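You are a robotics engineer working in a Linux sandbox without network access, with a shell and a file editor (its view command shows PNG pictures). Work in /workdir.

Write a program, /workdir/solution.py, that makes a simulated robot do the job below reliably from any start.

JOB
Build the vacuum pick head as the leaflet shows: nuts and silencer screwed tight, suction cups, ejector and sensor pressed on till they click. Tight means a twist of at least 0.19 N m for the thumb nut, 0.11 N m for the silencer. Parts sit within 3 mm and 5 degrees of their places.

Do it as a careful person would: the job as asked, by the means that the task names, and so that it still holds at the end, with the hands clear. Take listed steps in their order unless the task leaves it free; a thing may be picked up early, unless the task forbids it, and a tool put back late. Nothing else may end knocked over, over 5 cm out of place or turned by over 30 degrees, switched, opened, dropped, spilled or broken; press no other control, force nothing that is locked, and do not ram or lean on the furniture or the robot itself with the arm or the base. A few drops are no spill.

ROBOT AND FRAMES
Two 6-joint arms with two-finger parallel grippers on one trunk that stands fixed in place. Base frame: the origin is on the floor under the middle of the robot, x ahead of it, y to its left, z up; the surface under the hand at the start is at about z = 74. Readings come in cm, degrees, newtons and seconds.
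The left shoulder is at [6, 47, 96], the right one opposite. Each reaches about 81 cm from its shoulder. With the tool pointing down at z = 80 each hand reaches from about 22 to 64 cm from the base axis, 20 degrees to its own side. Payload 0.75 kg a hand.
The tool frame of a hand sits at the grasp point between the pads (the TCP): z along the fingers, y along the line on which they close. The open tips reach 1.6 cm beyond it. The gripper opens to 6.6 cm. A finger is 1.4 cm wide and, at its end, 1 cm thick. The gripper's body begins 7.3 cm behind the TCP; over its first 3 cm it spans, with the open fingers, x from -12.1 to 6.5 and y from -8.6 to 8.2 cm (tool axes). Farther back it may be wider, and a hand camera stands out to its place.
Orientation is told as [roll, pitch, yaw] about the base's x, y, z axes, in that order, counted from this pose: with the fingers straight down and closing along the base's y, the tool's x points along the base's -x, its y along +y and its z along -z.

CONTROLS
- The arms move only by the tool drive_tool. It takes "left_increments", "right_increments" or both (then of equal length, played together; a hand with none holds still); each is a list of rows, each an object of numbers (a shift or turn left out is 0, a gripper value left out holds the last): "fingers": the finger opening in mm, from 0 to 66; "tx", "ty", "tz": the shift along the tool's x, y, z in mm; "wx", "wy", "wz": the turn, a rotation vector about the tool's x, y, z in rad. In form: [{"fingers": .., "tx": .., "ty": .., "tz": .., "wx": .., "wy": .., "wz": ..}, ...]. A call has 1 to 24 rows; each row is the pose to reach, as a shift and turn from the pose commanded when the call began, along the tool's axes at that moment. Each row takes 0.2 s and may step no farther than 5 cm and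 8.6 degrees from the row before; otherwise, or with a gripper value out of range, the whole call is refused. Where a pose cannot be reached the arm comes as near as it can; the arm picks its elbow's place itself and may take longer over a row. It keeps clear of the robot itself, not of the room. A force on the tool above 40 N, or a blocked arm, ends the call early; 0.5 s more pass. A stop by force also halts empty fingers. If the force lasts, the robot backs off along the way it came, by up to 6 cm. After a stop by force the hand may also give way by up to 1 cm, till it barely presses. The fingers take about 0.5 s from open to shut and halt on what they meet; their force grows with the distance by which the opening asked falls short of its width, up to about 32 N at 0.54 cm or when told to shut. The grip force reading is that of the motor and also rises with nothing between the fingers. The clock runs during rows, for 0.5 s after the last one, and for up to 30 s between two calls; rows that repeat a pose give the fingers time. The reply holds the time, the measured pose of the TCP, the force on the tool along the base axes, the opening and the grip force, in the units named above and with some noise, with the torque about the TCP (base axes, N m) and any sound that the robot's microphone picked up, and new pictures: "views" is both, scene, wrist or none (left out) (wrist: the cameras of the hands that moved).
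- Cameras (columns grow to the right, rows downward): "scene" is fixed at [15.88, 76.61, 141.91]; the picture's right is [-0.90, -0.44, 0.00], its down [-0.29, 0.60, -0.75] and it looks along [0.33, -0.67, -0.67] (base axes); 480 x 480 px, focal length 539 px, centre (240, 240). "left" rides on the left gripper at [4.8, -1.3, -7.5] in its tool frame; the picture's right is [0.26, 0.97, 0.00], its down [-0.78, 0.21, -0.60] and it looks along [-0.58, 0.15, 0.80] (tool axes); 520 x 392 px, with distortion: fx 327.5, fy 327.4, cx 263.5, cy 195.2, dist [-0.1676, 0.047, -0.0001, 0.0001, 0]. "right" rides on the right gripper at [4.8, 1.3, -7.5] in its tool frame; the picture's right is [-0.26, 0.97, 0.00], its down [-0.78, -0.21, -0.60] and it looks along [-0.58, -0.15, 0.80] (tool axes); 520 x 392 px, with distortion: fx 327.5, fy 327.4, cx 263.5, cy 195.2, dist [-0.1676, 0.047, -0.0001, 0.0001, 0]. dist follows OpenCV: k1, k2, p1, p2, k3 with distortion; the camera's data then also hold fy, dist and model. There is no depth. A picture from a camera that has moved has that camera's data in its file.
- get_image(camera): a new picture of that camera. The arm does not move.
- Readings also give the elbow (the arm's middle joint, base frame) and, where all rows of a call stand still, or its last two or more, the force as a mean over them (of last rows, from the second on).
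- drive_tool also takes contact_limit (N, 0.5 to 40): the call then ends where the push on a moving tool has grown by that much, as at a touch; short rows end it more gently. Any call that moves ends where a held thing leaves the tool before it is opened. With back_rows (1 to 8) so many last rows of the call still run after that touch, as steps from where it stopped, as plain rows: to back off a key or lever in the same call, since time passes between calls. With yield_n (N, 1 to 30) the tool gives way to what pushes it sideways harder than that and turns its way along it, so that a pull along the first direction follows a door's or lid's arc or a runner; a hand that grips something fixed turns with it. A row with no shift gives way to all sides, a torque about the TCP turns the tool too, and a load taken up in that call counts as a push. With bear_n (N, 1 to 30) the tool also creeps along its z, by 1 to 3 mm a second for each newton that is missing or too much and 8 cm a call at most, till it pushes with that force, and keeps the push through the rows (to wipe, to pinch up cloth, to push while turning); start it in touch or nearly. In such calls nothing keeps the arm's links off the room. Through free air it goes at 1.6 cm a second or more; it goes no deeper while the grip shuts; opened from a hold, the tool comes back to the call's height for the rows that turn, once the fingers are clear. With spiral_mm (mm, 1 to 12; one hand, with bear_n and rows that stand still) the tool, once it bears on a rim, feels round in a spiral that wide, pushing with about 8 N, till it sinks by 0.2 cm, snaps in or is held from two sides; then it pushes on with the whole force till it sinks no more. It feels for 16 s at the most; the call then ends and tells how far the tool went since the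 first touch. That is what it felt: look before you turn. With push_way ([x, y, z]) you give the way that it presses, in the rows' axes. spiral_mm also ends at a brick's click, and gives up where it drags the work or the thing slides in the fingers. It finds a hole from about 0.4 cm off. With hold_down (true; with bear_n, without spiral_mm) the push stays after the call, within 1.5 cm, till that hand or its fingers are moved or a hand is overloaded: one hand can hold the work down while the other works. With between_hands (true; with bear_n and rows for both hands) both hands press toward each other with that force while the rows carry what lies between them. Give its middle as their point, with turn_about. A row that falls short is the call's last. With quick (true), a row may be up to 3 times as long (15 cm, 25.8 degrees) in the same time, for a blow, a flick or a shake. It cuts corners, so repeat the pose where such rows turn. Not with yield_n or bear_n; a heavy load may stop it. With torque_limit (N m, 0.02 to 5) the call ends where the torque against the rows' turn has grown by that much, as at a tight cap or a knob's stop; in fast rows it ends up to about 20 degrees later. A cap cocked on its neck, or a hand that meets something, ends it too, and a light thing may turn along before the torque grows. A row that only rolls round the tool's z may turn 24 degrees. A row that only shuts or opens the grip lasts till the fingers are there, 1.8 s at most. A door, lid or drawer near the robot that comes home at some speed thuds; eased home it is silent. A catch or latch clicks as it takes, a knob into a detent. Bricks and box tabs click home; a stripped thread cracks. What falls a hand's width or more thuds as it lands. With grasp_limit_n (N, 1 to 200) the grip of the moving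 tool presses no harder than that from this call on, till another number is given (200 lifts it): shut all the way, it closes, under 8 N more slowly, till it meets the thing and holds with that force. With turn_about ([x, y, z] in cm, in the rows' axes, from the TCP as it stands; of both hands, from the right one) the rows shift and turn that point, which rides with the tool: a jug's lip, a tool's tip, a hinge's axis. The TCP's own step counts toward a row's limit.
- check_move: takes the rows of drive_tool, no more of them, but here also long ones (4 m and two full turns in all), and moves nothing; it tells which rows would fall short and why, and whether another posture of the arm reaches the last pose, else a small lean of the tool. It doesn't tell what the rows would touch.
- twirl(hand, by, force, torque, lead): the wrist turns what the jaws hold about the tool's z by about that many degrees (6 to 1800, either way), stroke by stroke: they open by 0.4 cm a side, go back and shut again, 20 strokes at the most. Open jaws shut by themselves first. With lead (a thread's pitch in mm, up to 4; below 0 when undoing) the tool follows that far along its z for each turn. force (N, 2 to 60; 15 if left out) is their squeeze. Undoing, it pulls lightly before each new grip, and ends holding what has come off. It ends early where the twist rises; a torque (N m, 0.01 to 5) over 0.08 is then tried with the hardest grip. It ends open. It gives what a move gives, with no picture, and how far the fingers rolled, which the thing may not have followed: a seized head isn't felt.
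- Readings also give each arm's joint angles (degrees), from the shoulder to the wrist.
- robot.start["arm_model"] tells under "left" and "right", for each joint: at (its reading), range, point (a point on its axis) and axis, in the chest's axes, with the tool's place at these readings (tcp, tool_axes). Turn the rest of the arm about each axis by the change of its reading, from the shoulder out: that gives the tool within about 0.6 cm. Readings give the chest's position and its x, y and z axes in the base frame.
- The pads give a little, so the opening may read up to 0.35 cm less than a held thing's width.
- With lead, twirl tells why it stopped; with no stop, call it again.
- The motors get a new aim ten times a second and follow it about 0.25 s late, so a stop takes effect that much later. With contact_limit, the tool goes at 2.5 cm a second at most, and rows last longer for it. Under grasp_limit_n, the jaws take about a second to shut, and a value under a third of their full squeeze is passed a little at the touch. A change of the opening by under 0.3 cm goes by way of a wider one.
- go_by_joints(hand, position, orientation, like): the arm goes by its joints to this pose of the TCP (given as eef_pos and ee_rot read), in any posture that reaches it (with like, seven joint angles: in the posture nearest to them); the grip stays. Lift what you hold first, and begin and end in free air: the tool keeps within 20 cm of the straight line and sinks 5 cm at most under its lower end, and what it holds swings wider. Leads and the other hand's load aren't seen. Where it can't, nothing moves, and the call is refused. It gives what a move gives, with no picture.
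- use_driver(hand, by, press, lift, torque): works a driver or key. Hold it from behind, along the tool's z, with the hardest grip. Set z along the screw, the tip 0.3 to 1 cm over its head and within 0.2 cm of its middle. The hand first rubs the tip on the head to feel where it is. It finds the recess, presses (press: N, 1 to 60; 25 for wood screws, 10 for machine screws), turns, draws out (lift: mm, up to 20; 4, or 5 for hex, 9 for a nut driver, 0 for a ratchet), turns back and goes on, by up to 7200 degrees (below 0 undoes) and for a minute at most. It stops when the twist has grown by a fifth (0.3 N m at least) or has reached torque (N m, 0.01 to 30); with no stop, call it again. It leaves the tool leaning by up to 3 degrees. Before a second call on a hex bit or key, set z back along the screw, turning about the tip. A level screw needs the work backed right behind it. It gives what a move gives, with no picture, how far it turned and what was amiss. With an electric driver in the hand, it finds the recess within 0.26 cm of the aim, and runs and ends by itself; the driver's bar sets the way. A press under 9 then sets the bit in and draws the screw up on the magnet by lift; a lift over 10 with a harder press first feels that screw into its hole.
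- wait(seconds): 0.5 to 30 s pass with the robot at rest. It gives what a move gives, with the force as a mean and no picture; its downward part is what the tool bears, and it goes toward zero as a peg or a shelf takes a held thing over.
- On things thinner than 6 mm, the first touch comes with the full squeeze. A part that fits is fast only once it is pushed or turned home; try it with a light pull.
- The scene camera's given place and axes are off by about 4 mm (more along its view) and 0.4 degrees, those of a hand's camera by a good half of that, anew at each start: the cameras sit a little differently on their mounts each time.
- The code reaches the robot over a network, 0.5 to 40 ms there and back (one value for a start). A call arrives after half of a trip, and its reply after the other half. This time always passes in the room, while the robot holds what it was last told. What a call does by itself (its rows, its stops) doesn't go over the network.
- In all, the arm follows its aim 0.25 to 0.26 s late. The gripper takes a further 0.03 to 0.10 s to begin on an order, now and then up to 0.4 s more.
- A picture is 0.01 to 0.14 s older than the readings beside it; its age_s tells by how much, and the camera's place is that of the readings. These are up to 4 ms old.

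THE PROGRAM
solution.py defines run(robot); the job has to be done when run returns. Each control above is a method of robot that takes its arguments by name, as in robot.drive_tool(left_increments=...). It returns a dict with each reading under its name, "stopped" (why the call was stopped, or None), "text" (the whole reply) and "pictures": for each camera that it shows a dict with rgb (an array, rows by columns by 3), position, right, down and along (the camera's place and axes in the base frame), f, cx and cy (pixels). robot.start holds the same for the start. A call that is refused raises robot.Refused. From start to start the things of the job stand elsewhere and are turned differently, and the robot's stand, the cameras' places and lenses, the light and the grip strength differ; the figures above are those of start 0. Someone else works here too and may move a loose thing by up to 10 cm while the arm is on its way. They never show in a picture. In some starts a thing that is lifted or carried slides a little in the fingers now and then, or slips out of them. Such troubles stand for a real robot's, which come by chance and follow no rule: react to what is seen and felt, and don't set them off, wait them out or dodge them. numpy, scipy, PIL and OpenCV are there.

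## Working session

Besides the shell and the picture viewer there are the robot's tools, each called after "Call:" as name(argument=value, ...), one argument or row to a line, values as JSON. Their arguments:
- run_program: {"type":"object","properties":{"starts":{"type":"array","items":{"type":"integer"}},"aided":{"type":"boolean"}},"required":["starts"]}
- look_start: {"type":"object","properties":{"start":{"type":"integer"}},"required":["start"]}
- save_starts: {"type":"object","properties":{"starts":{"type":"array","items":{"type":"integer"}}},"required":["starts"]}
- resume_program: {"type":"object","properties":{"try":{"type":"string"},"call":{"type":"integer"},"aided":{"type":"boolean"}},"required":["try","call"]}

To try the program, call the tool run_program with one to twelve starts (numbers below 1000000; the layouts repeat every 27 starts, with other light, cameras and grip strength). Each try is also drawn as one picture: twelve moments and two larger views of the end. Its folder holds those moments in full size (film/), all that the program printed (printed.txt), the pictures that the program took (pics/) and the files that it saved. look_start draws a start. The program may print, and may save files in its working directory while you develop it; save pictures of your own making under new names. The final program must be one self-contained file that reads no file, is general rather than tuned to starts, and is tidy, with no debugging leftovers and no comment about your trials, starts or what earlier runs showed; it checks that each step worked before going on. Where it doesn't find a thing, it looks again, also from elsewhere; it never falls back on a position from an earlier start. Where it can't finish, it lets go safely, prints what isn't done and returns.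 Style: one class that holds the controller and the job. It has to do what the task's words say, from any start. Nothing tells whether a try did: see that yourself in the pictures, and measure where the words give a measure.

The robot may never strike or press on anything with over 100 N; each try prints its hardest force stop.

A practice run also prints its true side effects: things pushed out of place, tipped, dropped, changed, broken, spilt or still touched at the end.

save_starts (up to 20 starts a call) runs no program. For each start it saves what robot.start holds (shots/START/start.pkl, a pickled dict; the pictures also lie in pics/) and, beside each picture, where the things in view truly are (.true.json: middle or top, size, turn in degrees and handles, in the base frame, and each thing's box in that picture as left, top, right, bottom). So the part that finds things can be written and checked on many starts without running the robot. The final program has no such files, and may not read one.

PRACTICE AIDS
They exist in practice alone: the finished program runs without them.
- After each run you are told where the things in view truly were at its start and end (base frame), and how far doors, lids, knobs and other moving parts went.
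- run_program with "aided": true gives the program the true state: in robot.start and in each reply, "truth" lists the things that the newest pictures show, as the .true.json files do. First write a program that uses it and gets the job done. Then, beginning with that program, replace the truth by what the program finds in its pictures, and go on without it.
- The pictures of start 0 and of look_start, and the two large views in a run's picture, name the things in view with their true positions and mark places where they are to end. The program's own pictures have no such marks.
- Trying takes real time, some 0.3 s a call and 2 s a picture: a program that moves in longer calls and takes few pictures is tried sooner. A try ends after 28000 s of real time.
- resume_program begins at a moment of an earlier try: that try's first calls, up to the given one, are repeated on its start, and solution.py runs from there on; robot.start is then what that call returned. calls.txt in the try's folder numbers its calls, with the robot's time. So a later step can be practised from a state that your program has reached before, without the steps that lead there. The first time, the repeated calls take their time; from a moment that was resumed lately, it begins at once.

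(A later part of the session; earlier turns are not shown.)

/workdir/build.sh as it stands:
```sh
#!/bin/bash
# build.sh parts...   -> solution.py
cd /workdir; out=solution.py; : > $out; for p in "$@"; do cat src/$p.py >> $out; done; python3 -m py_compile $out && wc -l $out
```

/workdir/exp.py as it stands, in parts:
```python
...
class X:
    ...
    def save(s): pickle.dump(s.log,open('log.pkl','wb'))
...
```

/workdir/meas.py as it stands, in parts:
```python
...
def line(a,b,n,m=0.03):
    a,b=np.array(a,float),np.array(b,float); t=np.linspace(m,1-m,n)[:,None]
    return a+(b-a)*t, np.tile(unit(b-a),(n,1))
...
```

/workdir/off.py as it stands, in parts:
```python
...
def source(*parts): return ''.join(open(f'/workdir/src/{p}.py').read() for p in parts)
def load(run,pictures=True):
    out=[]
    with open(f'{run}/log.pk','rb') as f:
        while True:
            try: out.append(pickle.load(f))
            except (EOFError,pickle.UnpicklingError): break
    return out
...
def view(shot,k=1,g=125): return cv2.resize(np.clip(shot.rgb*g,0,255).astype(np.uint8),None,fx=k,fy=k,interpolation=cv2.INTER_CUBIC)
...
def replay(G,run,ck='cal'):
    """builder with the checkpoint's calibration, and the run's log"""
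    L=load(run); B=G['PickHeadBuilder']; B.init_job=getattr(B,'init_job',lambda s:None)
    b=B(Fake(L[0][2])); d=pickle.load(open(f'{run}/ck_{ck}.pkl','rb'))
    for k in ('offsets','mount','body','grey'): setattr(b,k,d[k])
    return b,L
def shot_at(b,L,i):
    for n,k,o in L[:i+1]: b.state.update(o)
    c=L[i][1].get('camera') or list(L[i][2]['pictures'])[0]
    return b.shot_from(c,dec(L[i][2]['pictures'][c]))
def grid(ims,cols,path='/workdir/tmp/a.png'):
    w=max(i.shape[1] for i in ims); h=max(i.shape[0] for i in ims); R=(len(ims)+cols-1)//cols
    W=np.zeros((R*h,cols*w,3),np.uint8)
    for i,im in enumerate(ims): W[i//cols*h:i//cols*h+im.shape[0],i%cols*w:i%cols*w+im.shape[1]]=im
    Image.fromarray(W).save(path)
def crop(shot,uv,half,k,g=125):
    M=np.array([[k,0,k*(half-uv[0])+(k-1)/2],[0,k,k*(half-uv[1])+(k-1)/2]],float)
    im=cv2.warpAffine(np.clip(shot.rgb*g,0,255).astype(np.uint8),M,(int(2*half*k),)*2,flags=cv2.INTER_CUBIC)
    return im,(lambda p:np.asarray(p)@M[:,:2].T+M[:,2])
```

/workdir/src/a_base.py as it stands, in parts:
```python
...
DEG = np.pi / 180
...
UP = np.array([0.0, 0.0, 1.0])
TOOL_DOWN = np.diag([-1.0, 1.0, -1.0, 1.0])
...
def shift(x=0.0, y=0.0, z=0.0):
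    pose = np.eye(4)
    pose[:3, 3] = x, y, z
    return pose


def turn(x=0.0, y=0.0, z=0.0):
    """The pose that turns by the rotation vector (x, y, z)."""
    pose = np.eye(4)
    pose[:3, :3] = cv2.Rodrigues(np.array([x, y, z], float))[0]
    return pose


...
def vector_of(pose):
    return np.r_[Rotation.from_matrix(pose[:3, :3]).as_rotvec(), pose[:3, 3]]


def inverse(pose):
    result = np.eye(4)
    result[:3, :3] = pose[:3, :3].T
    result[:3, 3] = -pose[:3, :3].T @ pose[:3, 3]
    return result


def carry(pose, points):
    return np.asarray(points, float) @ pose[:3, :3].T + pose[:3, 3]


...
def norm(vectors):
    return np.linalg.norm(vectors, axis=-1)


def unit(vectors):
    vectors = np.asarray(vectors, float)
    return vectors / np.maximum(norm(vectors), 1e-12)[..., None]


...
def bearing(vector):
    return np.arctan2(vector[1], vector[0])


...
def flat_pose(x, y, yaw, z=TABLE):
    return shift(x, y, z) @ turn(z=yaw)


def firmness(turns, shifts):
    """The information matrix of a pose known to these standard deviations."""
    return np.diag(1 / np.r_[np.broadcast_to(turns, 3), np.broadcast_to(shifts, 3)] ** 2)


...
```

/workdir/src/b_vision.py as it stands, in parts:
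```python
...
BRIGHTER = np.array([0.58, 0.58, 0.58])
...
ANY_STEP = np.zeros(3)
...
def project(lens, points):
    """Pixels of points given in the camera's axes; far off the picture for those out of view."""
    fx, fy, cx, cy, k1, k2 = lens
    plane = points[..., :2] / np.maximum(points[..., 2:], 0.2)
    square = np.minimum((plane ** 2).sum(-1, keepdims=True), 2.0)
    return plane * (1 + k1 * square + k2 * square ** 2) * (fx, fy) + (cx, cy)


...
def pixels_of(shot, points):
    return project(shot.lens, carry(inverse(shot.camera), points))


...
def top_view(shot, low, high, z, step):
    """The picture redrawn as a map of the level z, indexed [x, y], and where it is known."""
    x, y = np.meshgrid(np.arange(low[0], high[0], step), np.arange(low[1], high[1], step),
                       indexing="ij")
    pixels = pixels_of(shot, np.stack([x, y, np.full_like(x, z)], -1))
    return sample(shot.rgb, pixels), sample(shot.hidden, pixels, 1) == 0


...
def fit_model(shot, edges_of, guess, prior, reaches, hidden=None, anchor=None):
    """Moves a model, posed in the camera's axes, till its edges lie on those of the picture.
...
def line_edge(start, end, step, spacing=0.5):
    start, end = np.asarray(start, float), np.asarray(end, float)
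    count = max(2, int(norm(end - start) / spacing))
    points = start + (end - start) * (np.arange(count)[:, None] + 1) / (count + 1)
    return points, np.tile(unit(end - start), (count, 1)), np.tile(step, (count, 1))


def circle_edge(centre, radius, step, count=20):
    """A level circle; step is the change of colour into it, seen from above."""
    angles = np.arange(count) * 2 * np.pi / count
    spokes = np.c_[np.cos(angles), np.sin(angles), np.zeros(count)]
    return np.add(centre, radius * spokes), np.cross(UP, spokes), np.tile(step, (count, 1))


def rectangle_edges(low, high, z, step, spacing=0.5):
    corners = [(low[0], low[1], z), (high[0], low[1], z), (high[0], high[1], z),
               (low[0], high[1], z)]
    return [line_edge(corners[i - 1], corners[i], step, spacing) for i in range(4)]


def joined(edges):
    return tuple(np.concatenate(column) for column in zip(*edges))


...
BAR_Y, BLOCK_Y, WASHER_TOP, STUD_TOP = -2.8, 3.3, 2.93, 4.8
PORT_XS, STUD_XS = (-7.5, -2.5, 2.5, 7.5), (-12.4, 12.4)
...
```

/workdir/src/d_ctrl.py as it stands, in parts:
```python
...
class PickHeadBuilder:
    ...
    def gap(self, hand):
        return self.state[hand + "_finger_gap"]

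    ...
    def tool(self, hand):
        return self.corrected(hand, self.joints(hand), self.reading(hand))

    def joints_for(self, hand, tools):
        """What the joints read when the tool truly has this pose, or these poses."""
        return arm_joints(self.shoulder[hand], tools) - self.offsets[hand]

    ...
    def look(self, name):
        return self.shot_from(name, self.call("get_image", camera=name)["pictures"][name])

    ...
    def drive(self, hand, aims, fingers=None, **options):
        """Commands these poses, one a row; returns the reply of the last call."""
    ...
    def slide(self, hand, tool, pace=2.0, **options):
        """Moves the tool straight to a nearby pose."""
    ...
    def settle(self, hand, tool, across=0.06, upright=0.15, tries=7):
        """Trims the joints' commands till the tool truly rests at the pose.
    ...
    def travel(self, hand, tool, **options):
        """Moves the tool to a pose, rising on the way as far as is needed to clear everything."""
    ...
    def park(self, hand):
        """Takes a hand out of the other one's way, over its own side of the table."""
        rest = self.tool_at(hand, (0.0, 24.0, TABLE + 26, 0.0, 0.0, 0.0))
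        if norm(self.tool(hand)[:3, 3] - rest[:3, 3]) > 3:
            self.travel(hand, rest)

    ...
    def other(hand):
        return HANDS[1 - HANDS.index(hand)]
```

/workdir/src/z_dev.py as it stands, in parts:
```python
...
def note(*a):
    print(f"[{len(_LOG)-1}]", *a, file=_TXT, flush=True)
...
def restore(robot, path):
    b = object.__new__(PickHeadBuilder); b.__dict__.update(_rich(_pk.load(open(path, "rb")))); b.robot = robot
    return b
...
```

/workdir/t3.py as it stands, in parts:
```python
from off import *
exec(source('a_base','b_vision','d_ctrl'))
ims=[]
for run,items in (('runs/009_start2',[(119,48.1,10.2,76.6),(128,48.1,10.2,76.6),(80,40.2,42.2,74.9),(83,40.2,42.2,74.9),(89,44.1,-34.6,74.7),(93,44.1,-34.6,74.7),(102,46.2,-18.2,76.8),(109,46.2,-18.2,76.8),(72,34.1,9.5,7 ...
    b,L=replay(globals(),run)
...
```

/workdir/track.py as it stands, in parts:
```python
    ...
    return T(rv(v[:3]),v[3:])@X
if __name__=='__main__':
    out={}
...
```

View /workdir/tmp/a.png

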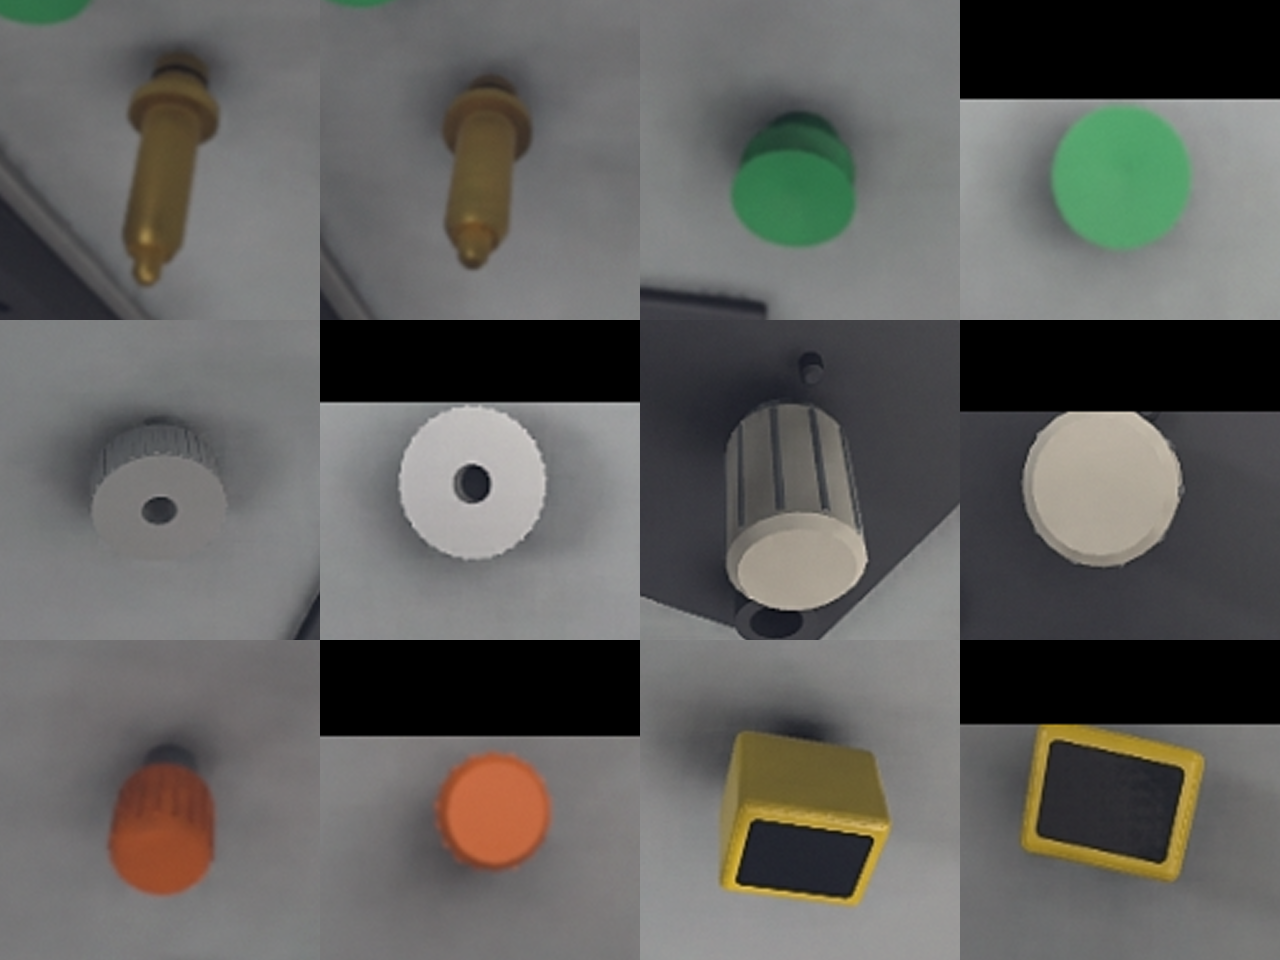

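```bash
cd /workdir && cat show.py | head -30; python3 - <<'E'
from off import *
import show
P=pickle.load(open('runs/004_start0/log.pkl','rb'))
print(type(P),len(P),type(P[58]))
ims=[]
for i in (58,64,66,38):
    o=P[i][-1] if isinstance(P[i],(tuple,list)) else P[i]
    ims.append(list(o['pictures'].values())[0]['rgb'])
grid(ims,2)
E
```

```text
import sys,pickle,numpy as np
from PIL import Image, ImageDraw
def pics(run):
    out=[]
    for i,(n,k,o) in enumerate(pickle.load(open(f'{run}/log.pkl','rb'))):
        for c,p in (o.get('pictures') or {}).items(): out.append((i,c,p))
    return out
def sheet(ims,name,cols=3,labels=None):
    ims=[Image.fromarray(i) if isinstance(i,np.ndarray) else i for i in ims]
    w=max(i.width for i in ims); h=max(i.height for i in ims); rows=-(-len(ims)//cols)
    W=Image.new('RGB',(w*min(cols,len(ims)),h*rows))
    for j,im in enumerate(ims):
        im=im.convert('RGB')
        if labels: ImageDraw.Draw(im).text((3,3),str(labels[j]),fill='red')
        W.paste(im,((j%cols)*w,(j//cols)*h))
    W.save(name)
<class 'list'> 74 <class 'tuple'>
```

View /workdir/tmp/a.png

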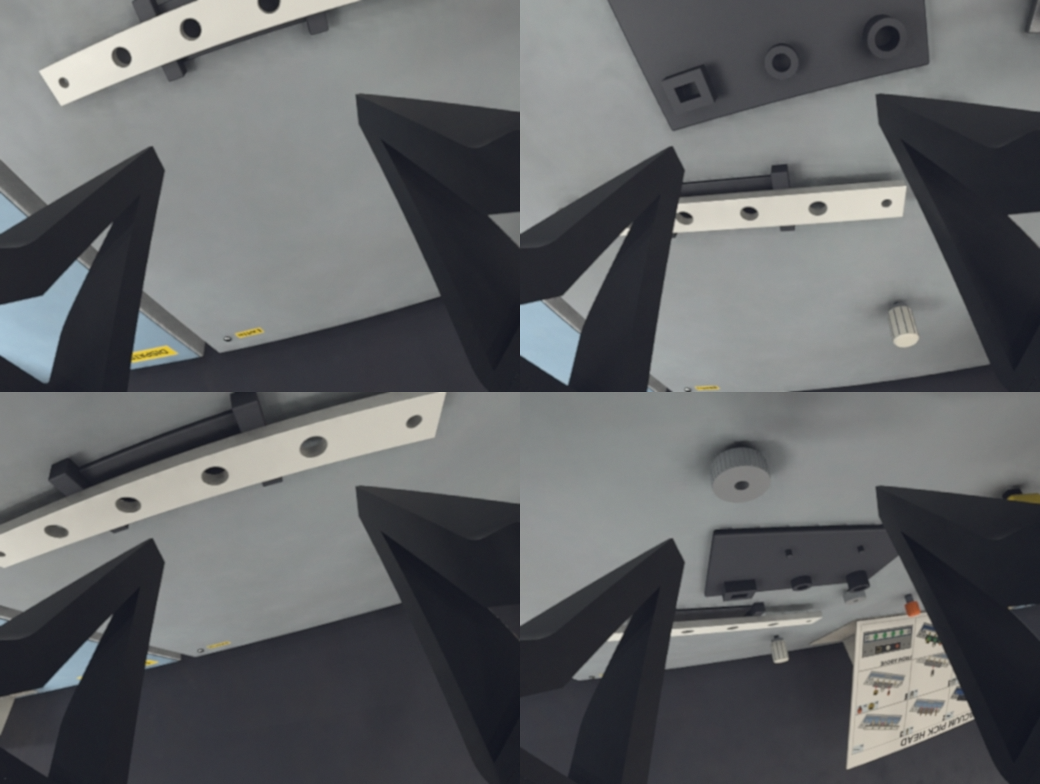

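```bash
cd /workdir && cat > src/c_parts.py <<'E'


# ---------------------------------------------------------------------------- the loose parts

@dataclass(frozen=True)
class Kind:
    """A sort of part. Its frame lies at the middle of its underside, z up as it is mounted."""
    name: str
    count: int
    profile: tuple
    tint: tuple = (0.0, 0.0, 0.0)

    @property
    def height(self):
        return self.profile[-1][1]

    @property
    def radius(self):
        return max(radius for radius, _ in self.profile)


STEM = Kind("stem", 4, ((0.55, 0), (0.55, 1.2), (0.95, 1.2), (0.95, 1.45), (0.6, 1.45), (0.6, 4.2),
                        (0.25, 4.55), (0.25, 5.1), (0.15, 5.2)), (0.55, 0.25, -0.8))
CUP = Kind("cup", 4, ((0.75, 0), (0.75, 0.7), (1.08, 1.0), (1.08, 1.2), (0.85, 1.4), (1.15, 1.8),
                      (1.15, 1.9)), (-0.65, 0.75, -0.1))
NUT = Kind("nut", 2, ((0.6, 0), (0.6, 0.4), (1.22, 0.4), (1.22, 1.5)))
SILENCER = Kind("silencer", 1, ((0.45, 0), (0.45, 1.0), (1.22, 1.0), (1.22, 4.35), (1.05, 4.5)))
EJECTOR = Kind("ejector", 1, ((0.55, 0), (0.55, 1.2), (0.93, 1.2), (0.93, 3.1), (0.83, 3.2)),
               (0.8, -0.25, -0.55))
SENSOR = Kind("sensor", 1, ((0.7, 0), (0.7, 1.2), (1.4, 1.2), (1.4, 3.3)), (0.5, 0.3, -0.8))
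STRIP = Kind("strip", 1, ((1.4, 0), (1.4, 0.8)))
SENSOR_BOX = ((-1.36, -1.06, 1.24), (1.36, 1.06, 3.26))
STRIP_BOX = ((-13.7, -1.4, 0.0), (13.7, 1.4, 0.8))


def turned_edges(kind, eye):
    """The outline of a part that is round about its z, as seen from the eye."""
    profile = np.array(kind.profile)
    edges = [circle_edge((0, 0, z), radius, kind.tint, int(12 + 30 * radius))
             for radius, z in profile]
    for (r0, z0), (r1, z1) in zip(profile, profile[1:]):
        if z1 > z0:
            cosine = (r0 - (r1 - r0) / (z1 - z0) * (z0 - eye[2])) / max(norm(eye[:2]), 1e-6)
            for angle in bearing(eye) + np.arccos([cosine, cosine][:2 * int(abs(cosine) < 1)]) * (
                    (1, -1) if abs(cosine) < 1 else 1):
                spoke = np.array([np.cos(angle), np.sin(angle), 0])
                edges.append(line_edge(r0 * spoke + z0 * UP, r1 * spoke + z1 * UP, kind.tint, 0.15))
    points, tangents, steps = joined(edges)
    sight = unit(eye - points)
    rays = points[:, None] + np.linspace(-4, 4, 121)[:, None] * sight[:, None]
    width = np.interp(rays[..., 2], profile[:, 1], profile[:, 0], left=0, right=0)
    grazing = (norm(rays[..., :2]) > width - 0.015).all(1)
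    inward = (np.cross(sight, tangents) * points * (-1, -1, 0)).sum(1)
    top = (points[:, 2] > kind.height - 1e-6) & (eye[2] > kind.height) & (kind is not STEM)
    beyond = points + 0.05 * unit(np.cross(sight, tangents)) * -np.sign(inward)[:, None]
    rays = rays + (beyond - points)[:, None]
    width = np.interp(rays[..., 2], profile[:, 1], profile[:, 0], left=0, right=0)
    outline = grazing & (norm(rays[..., :2]) > width).all(1)
    steps = steps * outline[:, None]
    keep = outline | (top & (kind is not EJECTOR))
    return points[keep], (tangents * np.sign(inward)[:, None])[keep], steps[keep]


def box_outline(box, eye, step, spacing):
    """The edges of a box that lie between a face turned to the eye and one turned away."""
    box, edges = np.array(box), []
    facing = np.array([eye < box[0], eye > box[1]])
    for axis in range(3):
        a, b = (axis + 1) % 3, (axis + 2) % 3
        for i, j in ((0, 0), (0, 1), (1, 0), (1, 1)):
            if facing[i, a] != facing[j, b]:
                ends = box.copy()
                ends[:, a], ends[:, b] = box[i, a], box[j, b]
                inward = np.cross(eye - ends[0], ends[1] - ends[0]) @ (box.mean(0) - ends[0])
                edges.append(line_edge(*ends[::1 if inward > 0 else -1], step, spacing))
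    return edges


def part_edges(kind, eye):
    """All that is to be seen of a part's edges from the eye."""
    above = eye[2] > kind.height + 0.15 * norm(eye)
    if kind is SENSOR:
        edges = box_outline(SENSOR_BOX, eye, kind.tint, 0.15)
        edges += rectangle_edges((-1.1, -0.8), (1.1, 0.8), 3.3, -BRIGHTER, 0.15) * bool(above)
    elif kind is STRIP:
        edges = box_outline(STRIP_BOX, eye, ANY_STEP, 0.5)
        edges += [circle_edge((x, 0, kind.height), 0.7 if x in PORT_XS else 0.37, -BRIGHTER, 16)
                  for x in PORT_XS + STUD_XS] * bool(above)
    else:
        edges = [turned_edges(kind, eye)]
        edges += [circle_edge((0, 0, kind.height), 0.3, -BRIGHTER)] * bool(above and kind is NUT)
    return joined(edges)
E
cat > t4.py <<'E'
from off import *
exec(source('a_base','b_vision','c_parts','d_ctrl'))
ims=[]
K={'stem':STEM,'cup':CUP,'nut':NUT,'sil':SILENCER,'ej':EJECTOR,'sen':SENSOR}
for run,items in (('runs/009_start2',[('stem',(119,128),48.1,10.2,74,0),('cup',(80,83),40.2,42.2,74,0),('nut',(89,93),44.1,-34.6,74,0),('sil',(102,109),46.2,-18.2,74.6,0),('ej',(72,77),34.1,9.5,74,0),('sen',(59,68),32.2,-24.8,74,104)]),):
    b,L=replay(globals(),run)
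    for k,idx,x,y,z,yaw in items:
      for i in idx:
        kind=K[k]; s=shot_at(b,L,i); P=flat_pose(x+.3,y-.1,yaw*DEG,z); t=time.time()
        f=fit_model(s,lambda e:part_edges(kind,e),inverse(s.camera)@P,firmness((.3*DEG,.3*DEG,10*DEG),(1,1,.05)),(12,8,5,3,2,2)); t=time.time()-t
        W=s.camera@f.pose; c=carry(W,(0,0,kind.height/2)); d=norm(c-s.camera[:3,3]); half=int(3.2*327/d)
        im,m=crop(s,pixels_of(s,c),half,160/half); pts=part_edges(kind,inverse(f.pose)[:3,3])[0]
        for q in m(project(s.lens,carry(f.pose,pts))): cv2.circle(im,tuple(np.round(q).astype(int).tolist()),1,(255,0,255),-1)
        ims.append(im); print(k,i,W[:3,3]-(x,y,z),f.count,round(f.share,2),'%.3fs'%t)
grid(ims,4)
E
python3 t4.py
```

```text
stem 119 [ 0.72 -0.21 -0.06] 90 0.7 0.068s
stem 128 [ 0.62 -0.18  0.01] 67 0.58 0.063s
cup 80 [ 0.59 -0.15  0.01] 24 0.24 0.057s
cup 83 [ 0.68 -0.12  0.04] 41 0.45 0.055s
nut 89 [ 0.55 -0.19 -0.01] 36 0.34 0.043s
nut 93 [ 0.44 -0.19  0.03] 20 0.21 0.041s
sil 102 [ 0.73 -0.26 -0.06] 120 0.84 0.053s
sil 109 [ 0.49 -0.2   0.  ] 73 0.55 0.052s
ej 72 [ 0.52 -0.1   0.03] 43 0.5 0.046s
ej 77 [ 0.54 -0.02 -0.  ] 52 0.78 0.046s
sen 59 [ 0.43 -0.21  0.04] 107 0.78 0.028s
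sen 68 [ 0.41 -0.13  0.  ] 124 0.93 0.027s
```

View /workdir/tmp/a.png

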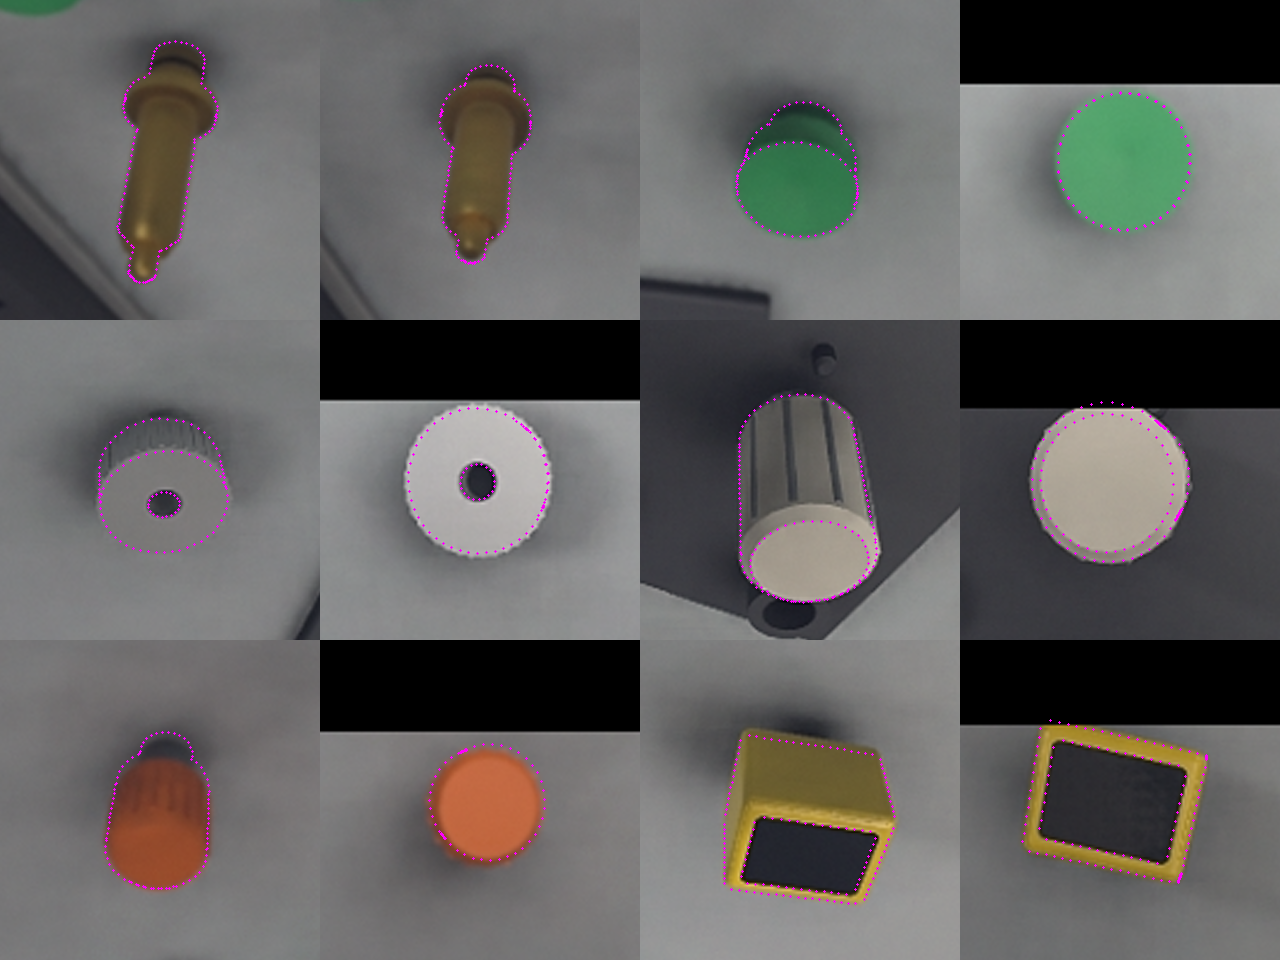

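```bash
cd /workdir && cat > src/x_lift.py <<'E'

    def init_job(self): pass
    def way_is_clear(self, hand, tools): return tools[:, 2, 3].min() > 84

def pose_at(p, psi, lean): return shift(*p) @ turn(z=psi) @ turn(y=-lean) @ TOOL_DOWN
def tr(robot, name): return [(t["centre"], t["yaw"], t["tilt"]) for t in robot.truth if name in t["name"]]
def run(robot):
    b = restore(robot, "/workdir/runs/009_start0/ck_cal.pkl"); h = "left"
    def st(tag):
        note(tag, b.tool(h)[:3, 3], "F", b.state[h + "_contact_force"], "T", b.state[h + "_ft_torque"], b.gap(h), b.state[h + "_finger_force"])
    p = pose_at(carry(b.body, (0, BAR_Y, 2.7)), bearing(-b.body[:3, 0]), 14 * DEG)
    note(b.joints_for(h, p) / DEG)
    b.travel(h, shift(z=6) @ p, fingers=5.2); b.settle(h, shift(z=3) @ p); st("above")
    b.slide(h, p); b.settle(h, p); st("at"); b.look(h)
    b.drive(h, [b.aim[h]] * 2, fingers=0); st("shut")
    for k in range(5):
        b.slide(h, shift(z=1.0) @ b.tool(h)); st("up"); b.look("scene"); note(tr(robot, "body"))
    b.look(h)
    b.slide(h, shift(z=0.3) @ p); st("down")
    for k in range(4):
        b.slide(h, shift(-1.0 * (k + 1), 2.0 * (k + 1), 0.3) @ p); st("drag"); b.look("scene"); note(tr(robot, "body"))
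    b.slide(h, shift(-4, 8, 0) @ p); st("down")
    b.drive(h, [b.aim[h]] * 2, fingers=5.2); b.slide(h, shift(z=8) @ b.tool(h)); b.look(h); b.park(h); b.look("scene"); note(tr(robot, "body"))
E
./build.sh a_base b_vision c_parts d_ctrl x_lift z_dev; sed -n 57,61p runs/009_start0/calls.txt | cut -c1-100
```

```text
979 solution.py
57 102.8 s get_image
58 107.7 s drive_tool
59 110.7 s drive_tool
60 111.4 s drive_tool
61 112.1 s drive_tool
```

Call:
resume_program(
  try="runs/009_start0",
  call=58,
  aided=true,
)

```text
start 0: the program ran to its end; ended at 146 s after 44 calls; force stops 0; side effects: none; picture: runs/010_start0/film.png
truly, at the start (base frame, cm): pick head body middle [42.7, 2.8, 76.4], turned 79.0 degrees; brass stem middle [36.3, 45.8, 76.6], turned 57.0 degrees; brass stem middle [26.5, 30.7, 76.6], turned -69.0 degrees; brass stem middle [56.9, 16.7, 76.6], turned -136.0 degrees; brass stem middle [29.0, -0.1, 76.6], turned -88.0 degrees; retaining strip middle [52.6, -34.7, 75.6], turned -99.0 degrees; thumb nut middle [49.7, -18.2, 74.7], turned -1.0 degrees; thumb nut middle [29.1, -34.9, 74.7], turned 150.0 degrees; silencer middle [70.4, -22.2, 76.2], turned -45.0 degrees; ejector cartridge middle [55.1, -5.9, 75.6], turned -42.0 degrees; vacuum sensor middle [30.4, -14.1, 75.6], turned 101.0 degrees; suction cup middle [61.2, 12.4, 74.9], turned 105.0 degrees; suction cup middle [26.7, 22.1, 74.9], turned 22.0 degrees; suction cup middle [30.6, 12.4, 74.9], turned 92.0 degrees; suction cup middle [36.3, 32.4, 74.9], turned 152.0 degrees; fitting stand middle [40.5, -27.0, 75.0], turned -90.0 degrees
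truly, at the end (base frame, cm): pick head body middle [38.5, 10.4, 76.4], turned 79.0 degrees; brass stem middle [36.3, 45.8, 76.6], turned 57.0 degrees; brass stem middle [26.5, 30.7, 76.6], turned -69.0 degrees; brass stem middle [56.9, 16.7, 76.6], turned -136.0 degrees; brass stem middle [29.0, -0.1, 76.6], turned -88.0 degrees; retaining strip middle [52.6, -34.7, 75.6], turned -99.0 degrees; thumb nut middle [49.7, -18.2, 74.7], turned -1.0 degrees; thumb nut middle [29.1, -34.9, 74.7], turned 150.0 degrees; silencer middle [70.4, -22.2, 76.2], turned -45.0 degrees; ejector cartridge middle [55.1, -5.9, 75.6], turned -42.0 degrees; vacuum sensor middle [30.4, -14.1, 75.6], turned 101.0 degrees; suction cup middle [26.7, 22.1, 74.9], turned 22.0 degrees; suction cup middle [30.6, 12.4, 74.9], turned 92.0 degrees; stem stand middle [45.5, 34.2, 74.9], turned -97.0 degrees; fitting stand middle [40.5, -27.0, 75.0], turned -90.0 degrees; strip rest middle [52.6, -34.7, 74.6], turned -99.0 degrees
```

```bash
cd /workdir && cut -c1-200 runs/010_start0/notes.txt | tr -s ' '
```

```text
[0] [-44.28 58.91 51.07 -13.49 63.77 59.78]
[8] above [45.51 2.62 79.26] F [4.7, -3.8, -2.6] T [-0.1, -0.14, 0.05] 5.21 0.0
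[16] at [45.99 2.19 76.83] F [1.5, -1.6, 2.3] T [0.13, 0.08, -0.07] 5.21 0.1
[18] shut [45.9 2.16 76.74] F [-5.6, 6.6, 4.7] T [0.12, 0.16, -0.02] 3.58 31.8
[19] up [45.57 2.49 76.76] F [14.5, -13.8, -9.2] T [-0.22, -0.18, -0.06] 3.58 32.0
[20] [([42.4, 3.1, 76.4], 79.0, 0)]
[21] up [45.39 2.66 76.78] F [10.1, -9.8, -9.9] T [-0.37, -0.58, 0.1] 3.58 31.7
[22] [([42.2, 3.3, 76.5], 78.0, 1)]
[23] up [45.24 2.78 76.82] F [11.9, -12.5, -11.4] T [0.0, -0.47, -0.09] 3.58 31.8
[24] [([42.1, 3.5, 76.6], 78.0, 2)]
[25] up [45.07 2.96 76.85] F [13.6, -13.6, -10.8] T [-0.33, -0.48, 0.04] 3.58 32.2
[26] [([41.9, 3.6, 76.6], 78.0, 2)]
[27] up [44.95 3.05 76.88] F [13.6, -13.0, -10.6] T [-0.35, -0.46, -0.03] 3.58 32.2
[28] [([41.8, 3.7, 76.6], 78.0, 2)]
[30] down [45.72 2.55 76.88] F [7.4, -7.5, -11.5] T [0.17, 0.01, 0.02] 3.58 31.9
[31] drag [44.77 4.09 76.77] F [12.8, -14.5, -6.8] T [0.31, 0.35, 0.03] 3.58 31.4
[32] [([41.6, 4.7, 76.4], 79.0, 0)]
[33] drag [43.72 6.03 76.78] F [11.1, -12.9, -6.2] T [0.3, 0.32, 0.02] 3.58 31.6
[34] [([40.5, 6.6, 76.4], 79.0, 0)]
[35] drag [42.67 7.94 76.79] F [7.9, -11.3, -8.2] T [-0.03, -0.19, 0.09] 3.58 31.7
[36] [([39.5, 8.5, 76.4], 79.0, 0)]
[37] drag [41.67 9.85 76.78] F [10.2, -12.1, -6.6] T [0.25, 0.25, 0.03] 3.58 31.9
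[38] [([38.5, 10.4, 76.4], 79.0, 0)]
[39] down [41.66 9.87 76.78] F [5.0, -9.7, -7.7] T [-0.19, -0.4, 0.3] 3.58 31.7
[44] [([38.5, 10.4, 76.4], 79.0, 0)]
[44] real 57 s, cpu 1 s
```

View /workdir/runs/010_start0/film.png

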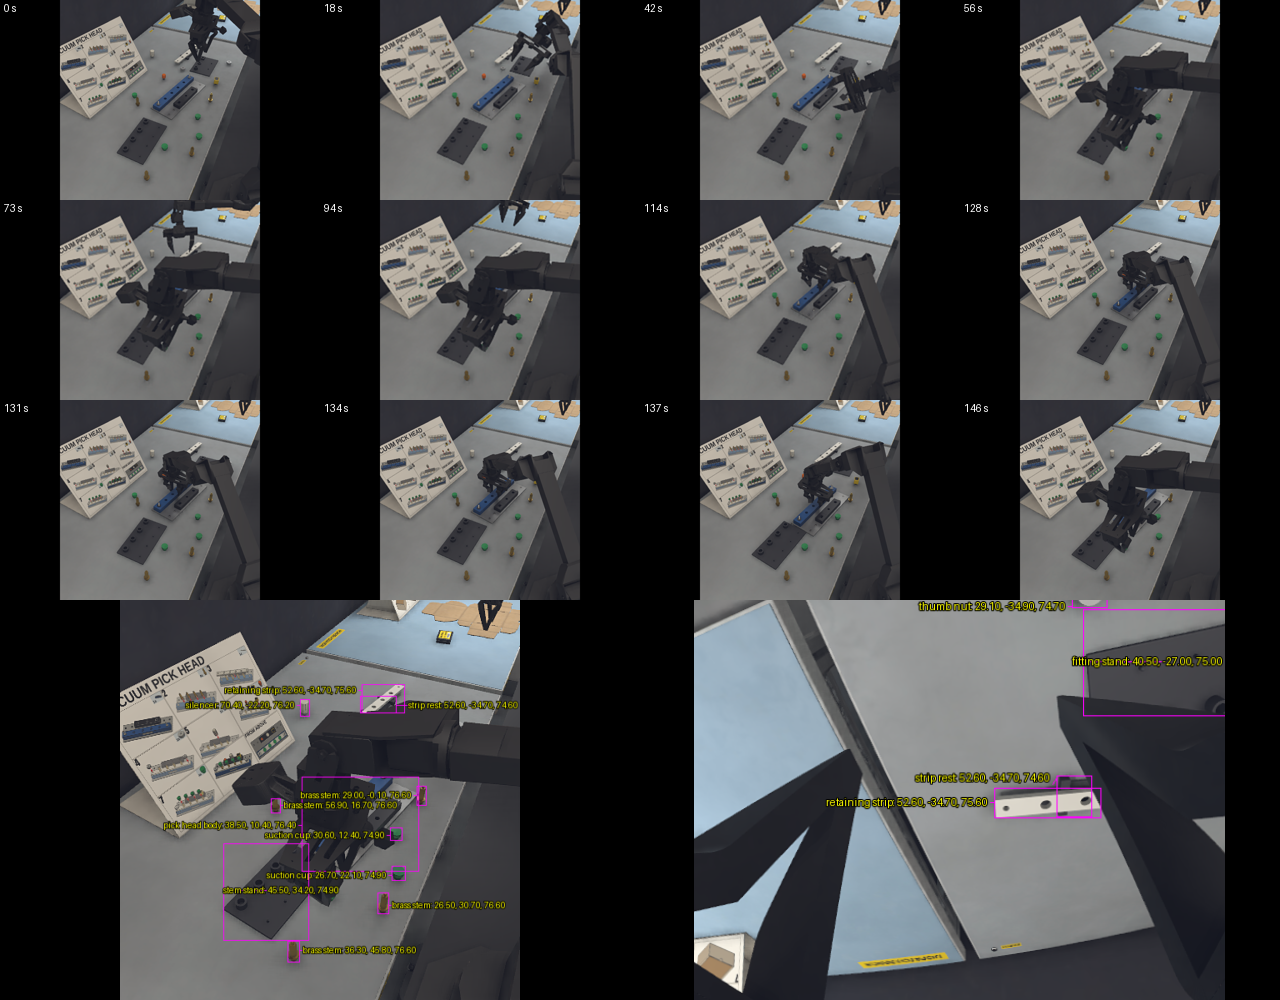

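```bash
cd /workdir
cat > maps.py <<'E'
from off import *
def things(s):
    T={}
    for f in glob.glob(f'shots/{s}/**/*.true.json',recursive=True):
        d=json.load(open(f)); d=d if isinstance(d,list) else d.get('things',d)
        for t in d: T[(t['name'],tuple(t['centre']))]=t
    return list(T.values())
COL={'brass stem':(200,150,0),'suction cup':(0,170,0),'thumb nut':(90,90,90),'silencer':(255,0,255),'ejector cartridge':(255,90,0),'vacuum sensor':(230,200,0),'pick head body':(0,0,255),'retaining strip':(0,180,200)}
def draw(T,label,k=2.5):
    im=np.full((int(62*k),int(124*k),3),255,np.uint8); P=lambda x,y:(int((62-y)*k),int((80-x)*k))
    for y in (47,-47):
        for r in (58,): cv2.circle(im,P(6,y),int(r*k),(255,170,170),1)
    for t in T:
        c=t['centre']; col=COL.get(t['name'],(150,150,150)); sx,sy=t['size'][:2]
        if max(sx,sy)>6:
            a=np.radians(t['yaw']); R=np.array([[np.cos(a),-np.sin(a)],[np.sin(a),np.cos(a)]])
            cv2.polylines(im,[np.array([P(*(c[:2]+R@(i*sx/2,j*sy/2))) for i,j in((1,1),(1,-1),(-1,-1),(-1,1))])],True,col,1)
            if 'body' in t['name']: cv2.line(im,P(*(c[:2]+R@(-14,-2.8))),P(*(c[:2]+R@(14,-2.8))),col,3)
        else: cv2.circle(im,P(*c[:2]),3,col,-1)
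    cv2.putText(im,label,(2,12),0,.45,(0,0,0)); im[-1]=0; im[:,-1]=0
    return im
if __name__=='__main__': grid([draw(things(s),str(s)) for s in range(27)],4)
E
python3 maps.py
```

```text
(no output)
```

View /workdir/tmp/a.png

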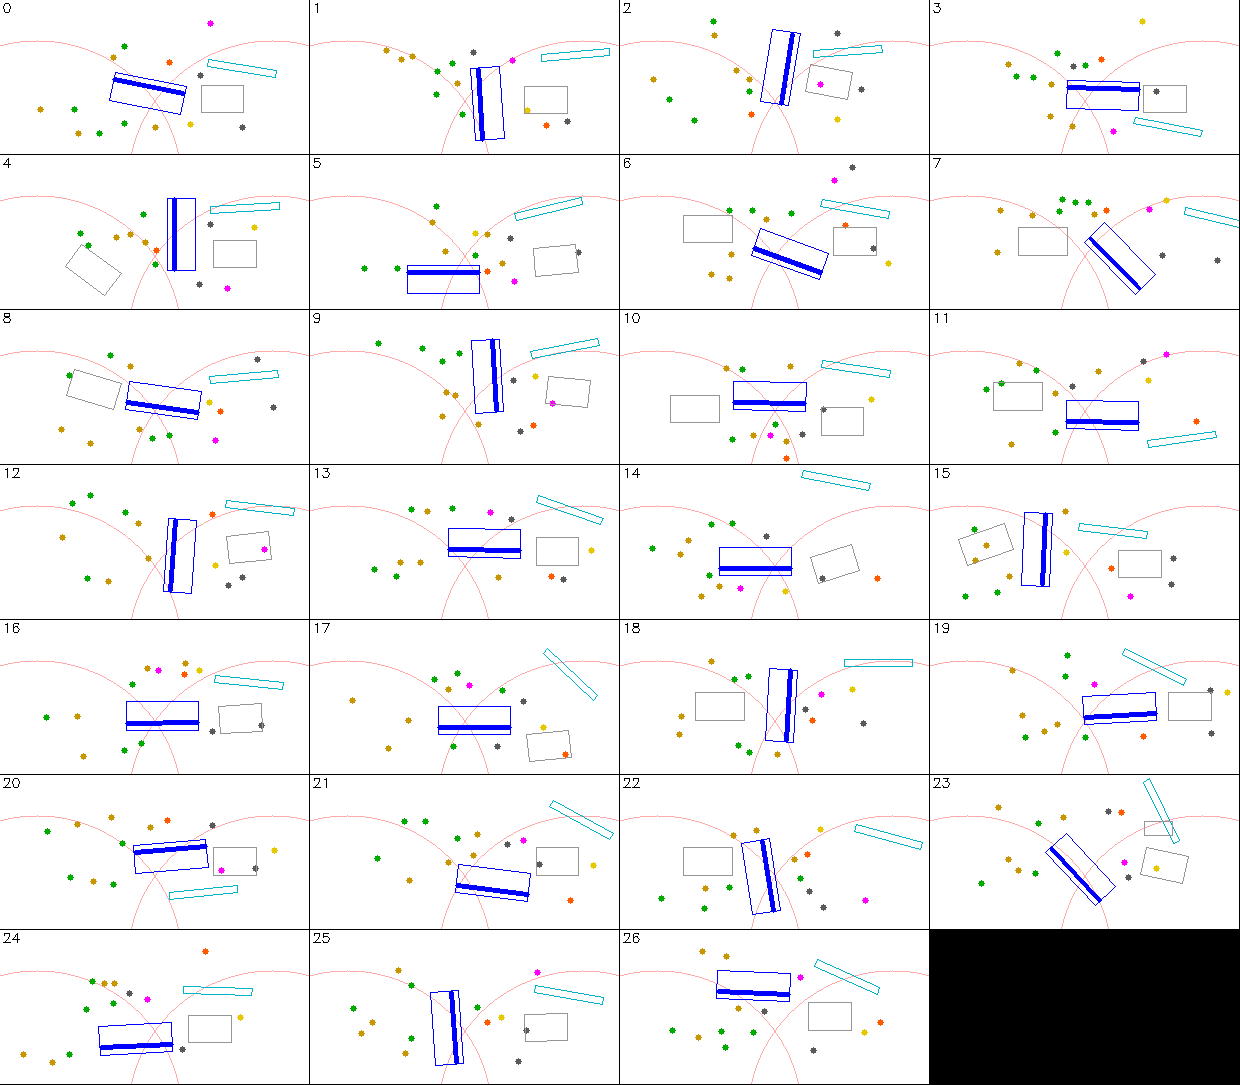

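```bash
cd /workdir && cat > t5.py <<'E'
from off import *
exec(source('a_base','b_vision','c_parts','d_ctrl'))
b,_=replay(globals(),'runs/009_start2'); L=load('runs/007_start2')
idx=[i for i,(n,k,o) in enumerate(L) if n=='get_image' and i>55]; print(idx)
ims=[]; best=None
for i in idx:
    s=shot_at(b,L,i); ims.append(cv2.resize(view(s),(260,196),interpolation=cv2.INTER_AREA))
    rgb,kn=top_view(s,(14,-68),(90,68),74,.16)
    x,y=np.meshgrid(np.arange(14,90,.16),np.arange(-68,68,.16),indexing='ij'); d=np.sqrt((x-s.camera[0,3])**2+(y-s.camera[1,3])**2)+1e3*~kn
    if best is None: best,M=d,rgb*kn[...,None]
    else: m=(d<best)&kn; M[m]=rgb[m]; best=np.minimum(best,d)
grid(ims,4,'tmp/b.png'); A=np.array(Image.open('tmp/b.png')); M=np.clip(M[::-1,::-1]*125,0,255).astype(np.uint8)
W=np.zeros((A.shape[0]+M.shape[0],A.shape[1],3),np.uint8); W[:A.shape[0]]=A; W[A.shape[0]:,:M.shape[1]]=M; Image.fromarray(W).save('tmp/a.png')
E
python3 t5.py
```

```text
[57, 59, 61, 63, 65, 67, 219, 221, 223, 225, 227, 229]
```

View /workdir/tmp/a.png

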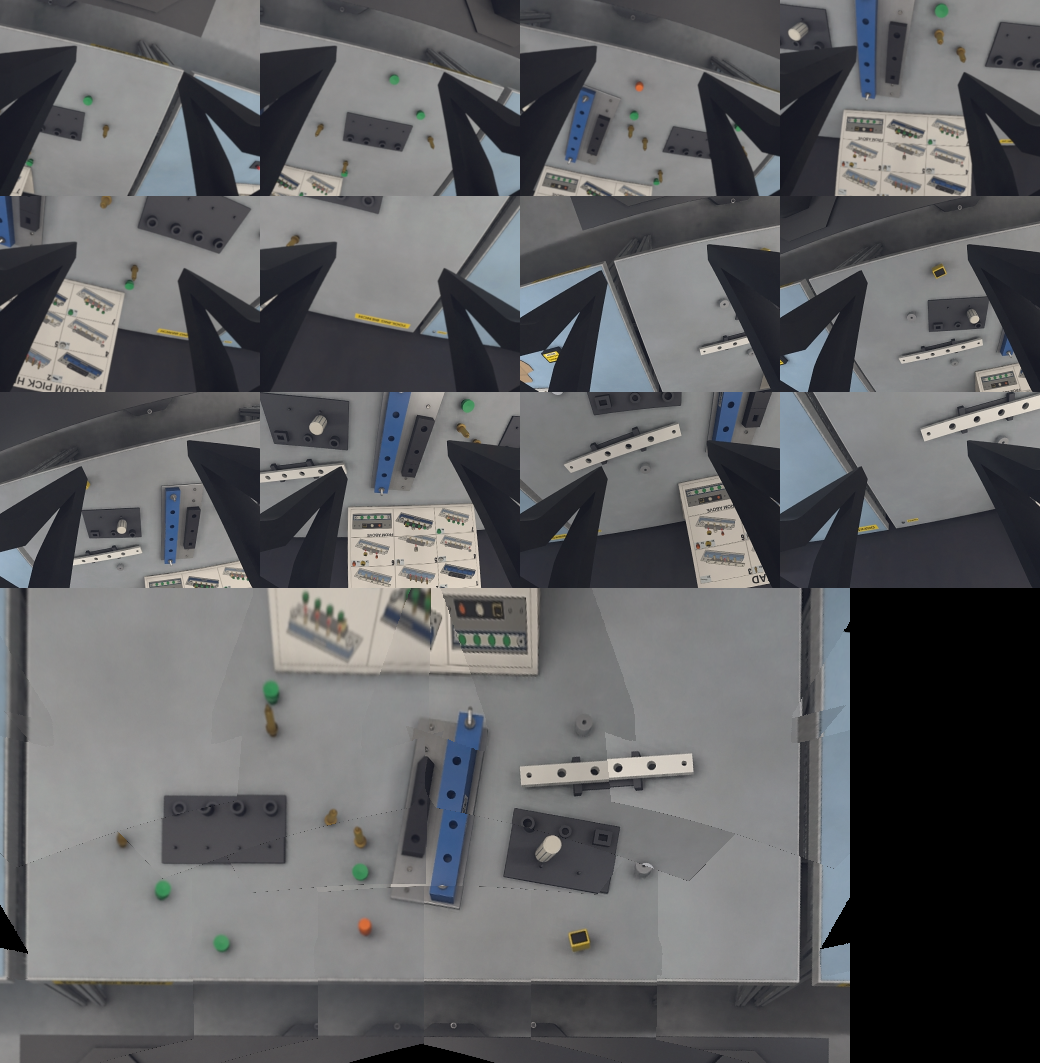

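```bash
cd /workdir && cat > src/x_lib.py <<'E'

    def init_job(self): pass
    def way_is_clear(self, hand, tools): return tools[1:-1, 2, 3].min(initial=99) > 84 or (np.ptp(tools[:, :2, 3], axis=0).max() < 2)

def pose_at(p, psi, lean=0): return shift(*p) @ turn(z=psi) @ turn(y=-lean) @ TOOL_DOWN
def tr(robot, name): return [(t["centre"], t["yaw"], t["tilt"]) for t in robot.truth if name in t["name"]]
def st(b, h, tag, r=None):
    note(tag, b.tool(h)[:3, 3], "F", b.state[h + "_contact_force"], "T", b.state[h + "_ft_torque"], "gap", b.gap(h), b.state[h + "_finger_force"])
    if r: note("     ", [l for l in r["text"].split("\n") if not l.startswith(("left_", "right_", "chest", "clock", "left j", "right j"))])
GRIP = {"stem": 3.6, "cup": 2.1, "nut": 2.05, "silencer": 3.6, "ejector": 3.2, "sensor": 3.2, "strip": 1.8}
def xfit(b, h, kind, P, prior, reaches=(12, 8, 5, 3, 2, 2), s=None):
    s = s or b.look(h); f = fit_model(s, lambda e: part_edges(kind, e), inverse(s.camera) @ P, prior, reaches)
    W = s.camera @ f.pose; v = vector_of(inverse(P) @ W); note("  fit", kind.name, "d", v[:3] / DEG, v[3:], f.count, round(f.share, 2)); return W, s
STAND = firmness((.3*DEG, .3*DEG, 10*DEG), (1, 1, .1))
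def xpick(b, h, kind, xyz, yaw=0, psi=None, lean=0, width=None, limit=200):
    P = flat_pose(xyz[0] + .4, xyz[1], yaw * DEG, xyz[2]); width = width or 2 * kind.radius
    psi = bearing(P[:3, 3] - b.shoulder[h]) if psi is None else psi
    G = lambda: pose_at(carry(P, (0, 0, GRIP[kind.name])), psi, lean)
    b.park(b.other(h)); b.travel(h, G() @ shift(z=-5), fingers=width + 2)
    P, _ = xfit(b, h, kind, P, STAND)
    r = b.slide(h, G(), contact_limit=10); b.settle(h, G(), .1, .2); st(b, h, "at")
    P, _ = xfit(b, h, kind, P, STAND, (5, 3, 2, 2)); H = inverse(b.tool(h)) @ P
    r = b.drive(h, [b.aim[h]] * 3, fingers=0, grasp_limit_n=limit); st(b, h, "shut")
    b.slide(h, shift(z=4) @ b.tool(h)); H[1, 3] = 0
    W, s = xfit(b, h, kind, b.tool(h) @ H, firmness(2 * DEG, .15), (8, 5, 3, 2, 2)); H = inverse(b.tool(h)) @ W
    note("  held", H[:3, 3], H[:3, 2], "gap", b.gap(h)); return H
def xbody(b, h, s=None):
    s = s or b.look(h); f = fit_model(s, body_edges, inverse(s.camera) @ b.body, firmness((.2*DEG, .2*DEG, 2*DEG), (.5, .5, .15)), (10, 6, 4, 2, 2))
    W = s.camera @ f.pose; v = vector_of(inverse(b.body) @ W); note("  body d", v[:3] / DEG, v[3:], f.count, round(f.share, 2)); return W
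def xtool(b, h, H, seat, psi=None):
    """tool pose that puts the held part on the seat (free spin)"""
    psi = bearing(seat[:3, 3] - b.shoulder[h]) if psi is None else psi
    T = seat @ inverse(H); d = psi - bearing(-T[:3, 0]); return seat @ turn(z=d) @ inverse(H)
def xaim(b, h):
    r = b.robot.check_move(**{h + "_increments": [{"tx": 0}]}); note("check", r["text"])
E
cat > src/x_stem.py <<'E'
def run(robot):
    b = restore(robot, "/workdir/runs/009_start0/ck_cal.pkl"); h = "left"
    H = xpick(b, h, STEM, (36.3, 45.8, 74))
    seat = b.body @ shift(7.5, BAR_Y, 2.6)
    b.travel(h, shift(z=5) @ xtool(b, h, H, seat)); B = xbody(b, h); seat = B @ shift(7.5, BAR_Y, 2.6)
    T = xtool(b, h, H, seat); b.slide(h, shift(z=.4) @ T); note(b.settle(h, shift(z=.3) @ T)); st(b, h, "over"); note("entry z", T[2, 3]); b.look(h); xaim(b, h)
    for n in (5, 12):
        r = b.drive(h, [b.aim[h]] * 10, bear_n=n); st(b, h, f"bear {n}", r); xaim(b, h); b.look(h); note(tr(robot, "stem"))
    r = b.drive(h, [b.aim[h]] * 3, fingers=3); st(b, h, "open", r)
    b.drive(h, [shift(z=2) @ b.aim[h], shift(z=4) @ b.aim[h], shift(z=6) @ b.aim[h]]); st(b, h, "up"); b.look(h); note(tr(robot, "stem"), tr(robot, "body"))
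    for g in (3, 6.6):
      b.travel(h, pose_at((36, 14, 90), 0), fingers=g)
      for psi in (0, -90):
        b.travel(h, pose_at((36, 14, 90), psi * DEG))
        for p, ps, le in (((36, -16, 90), 90, 45), ((50, -12, 90), 100, 45)):
            b.travel("right", pose_at(p, ps * DEG, le * DEG), fingers=6.6); b.look("right")
      break
E
./build.sh a_base b_vision c_parts d_ctrl x_lib x_stem z_dev
```

```text
1008 solution.py
```

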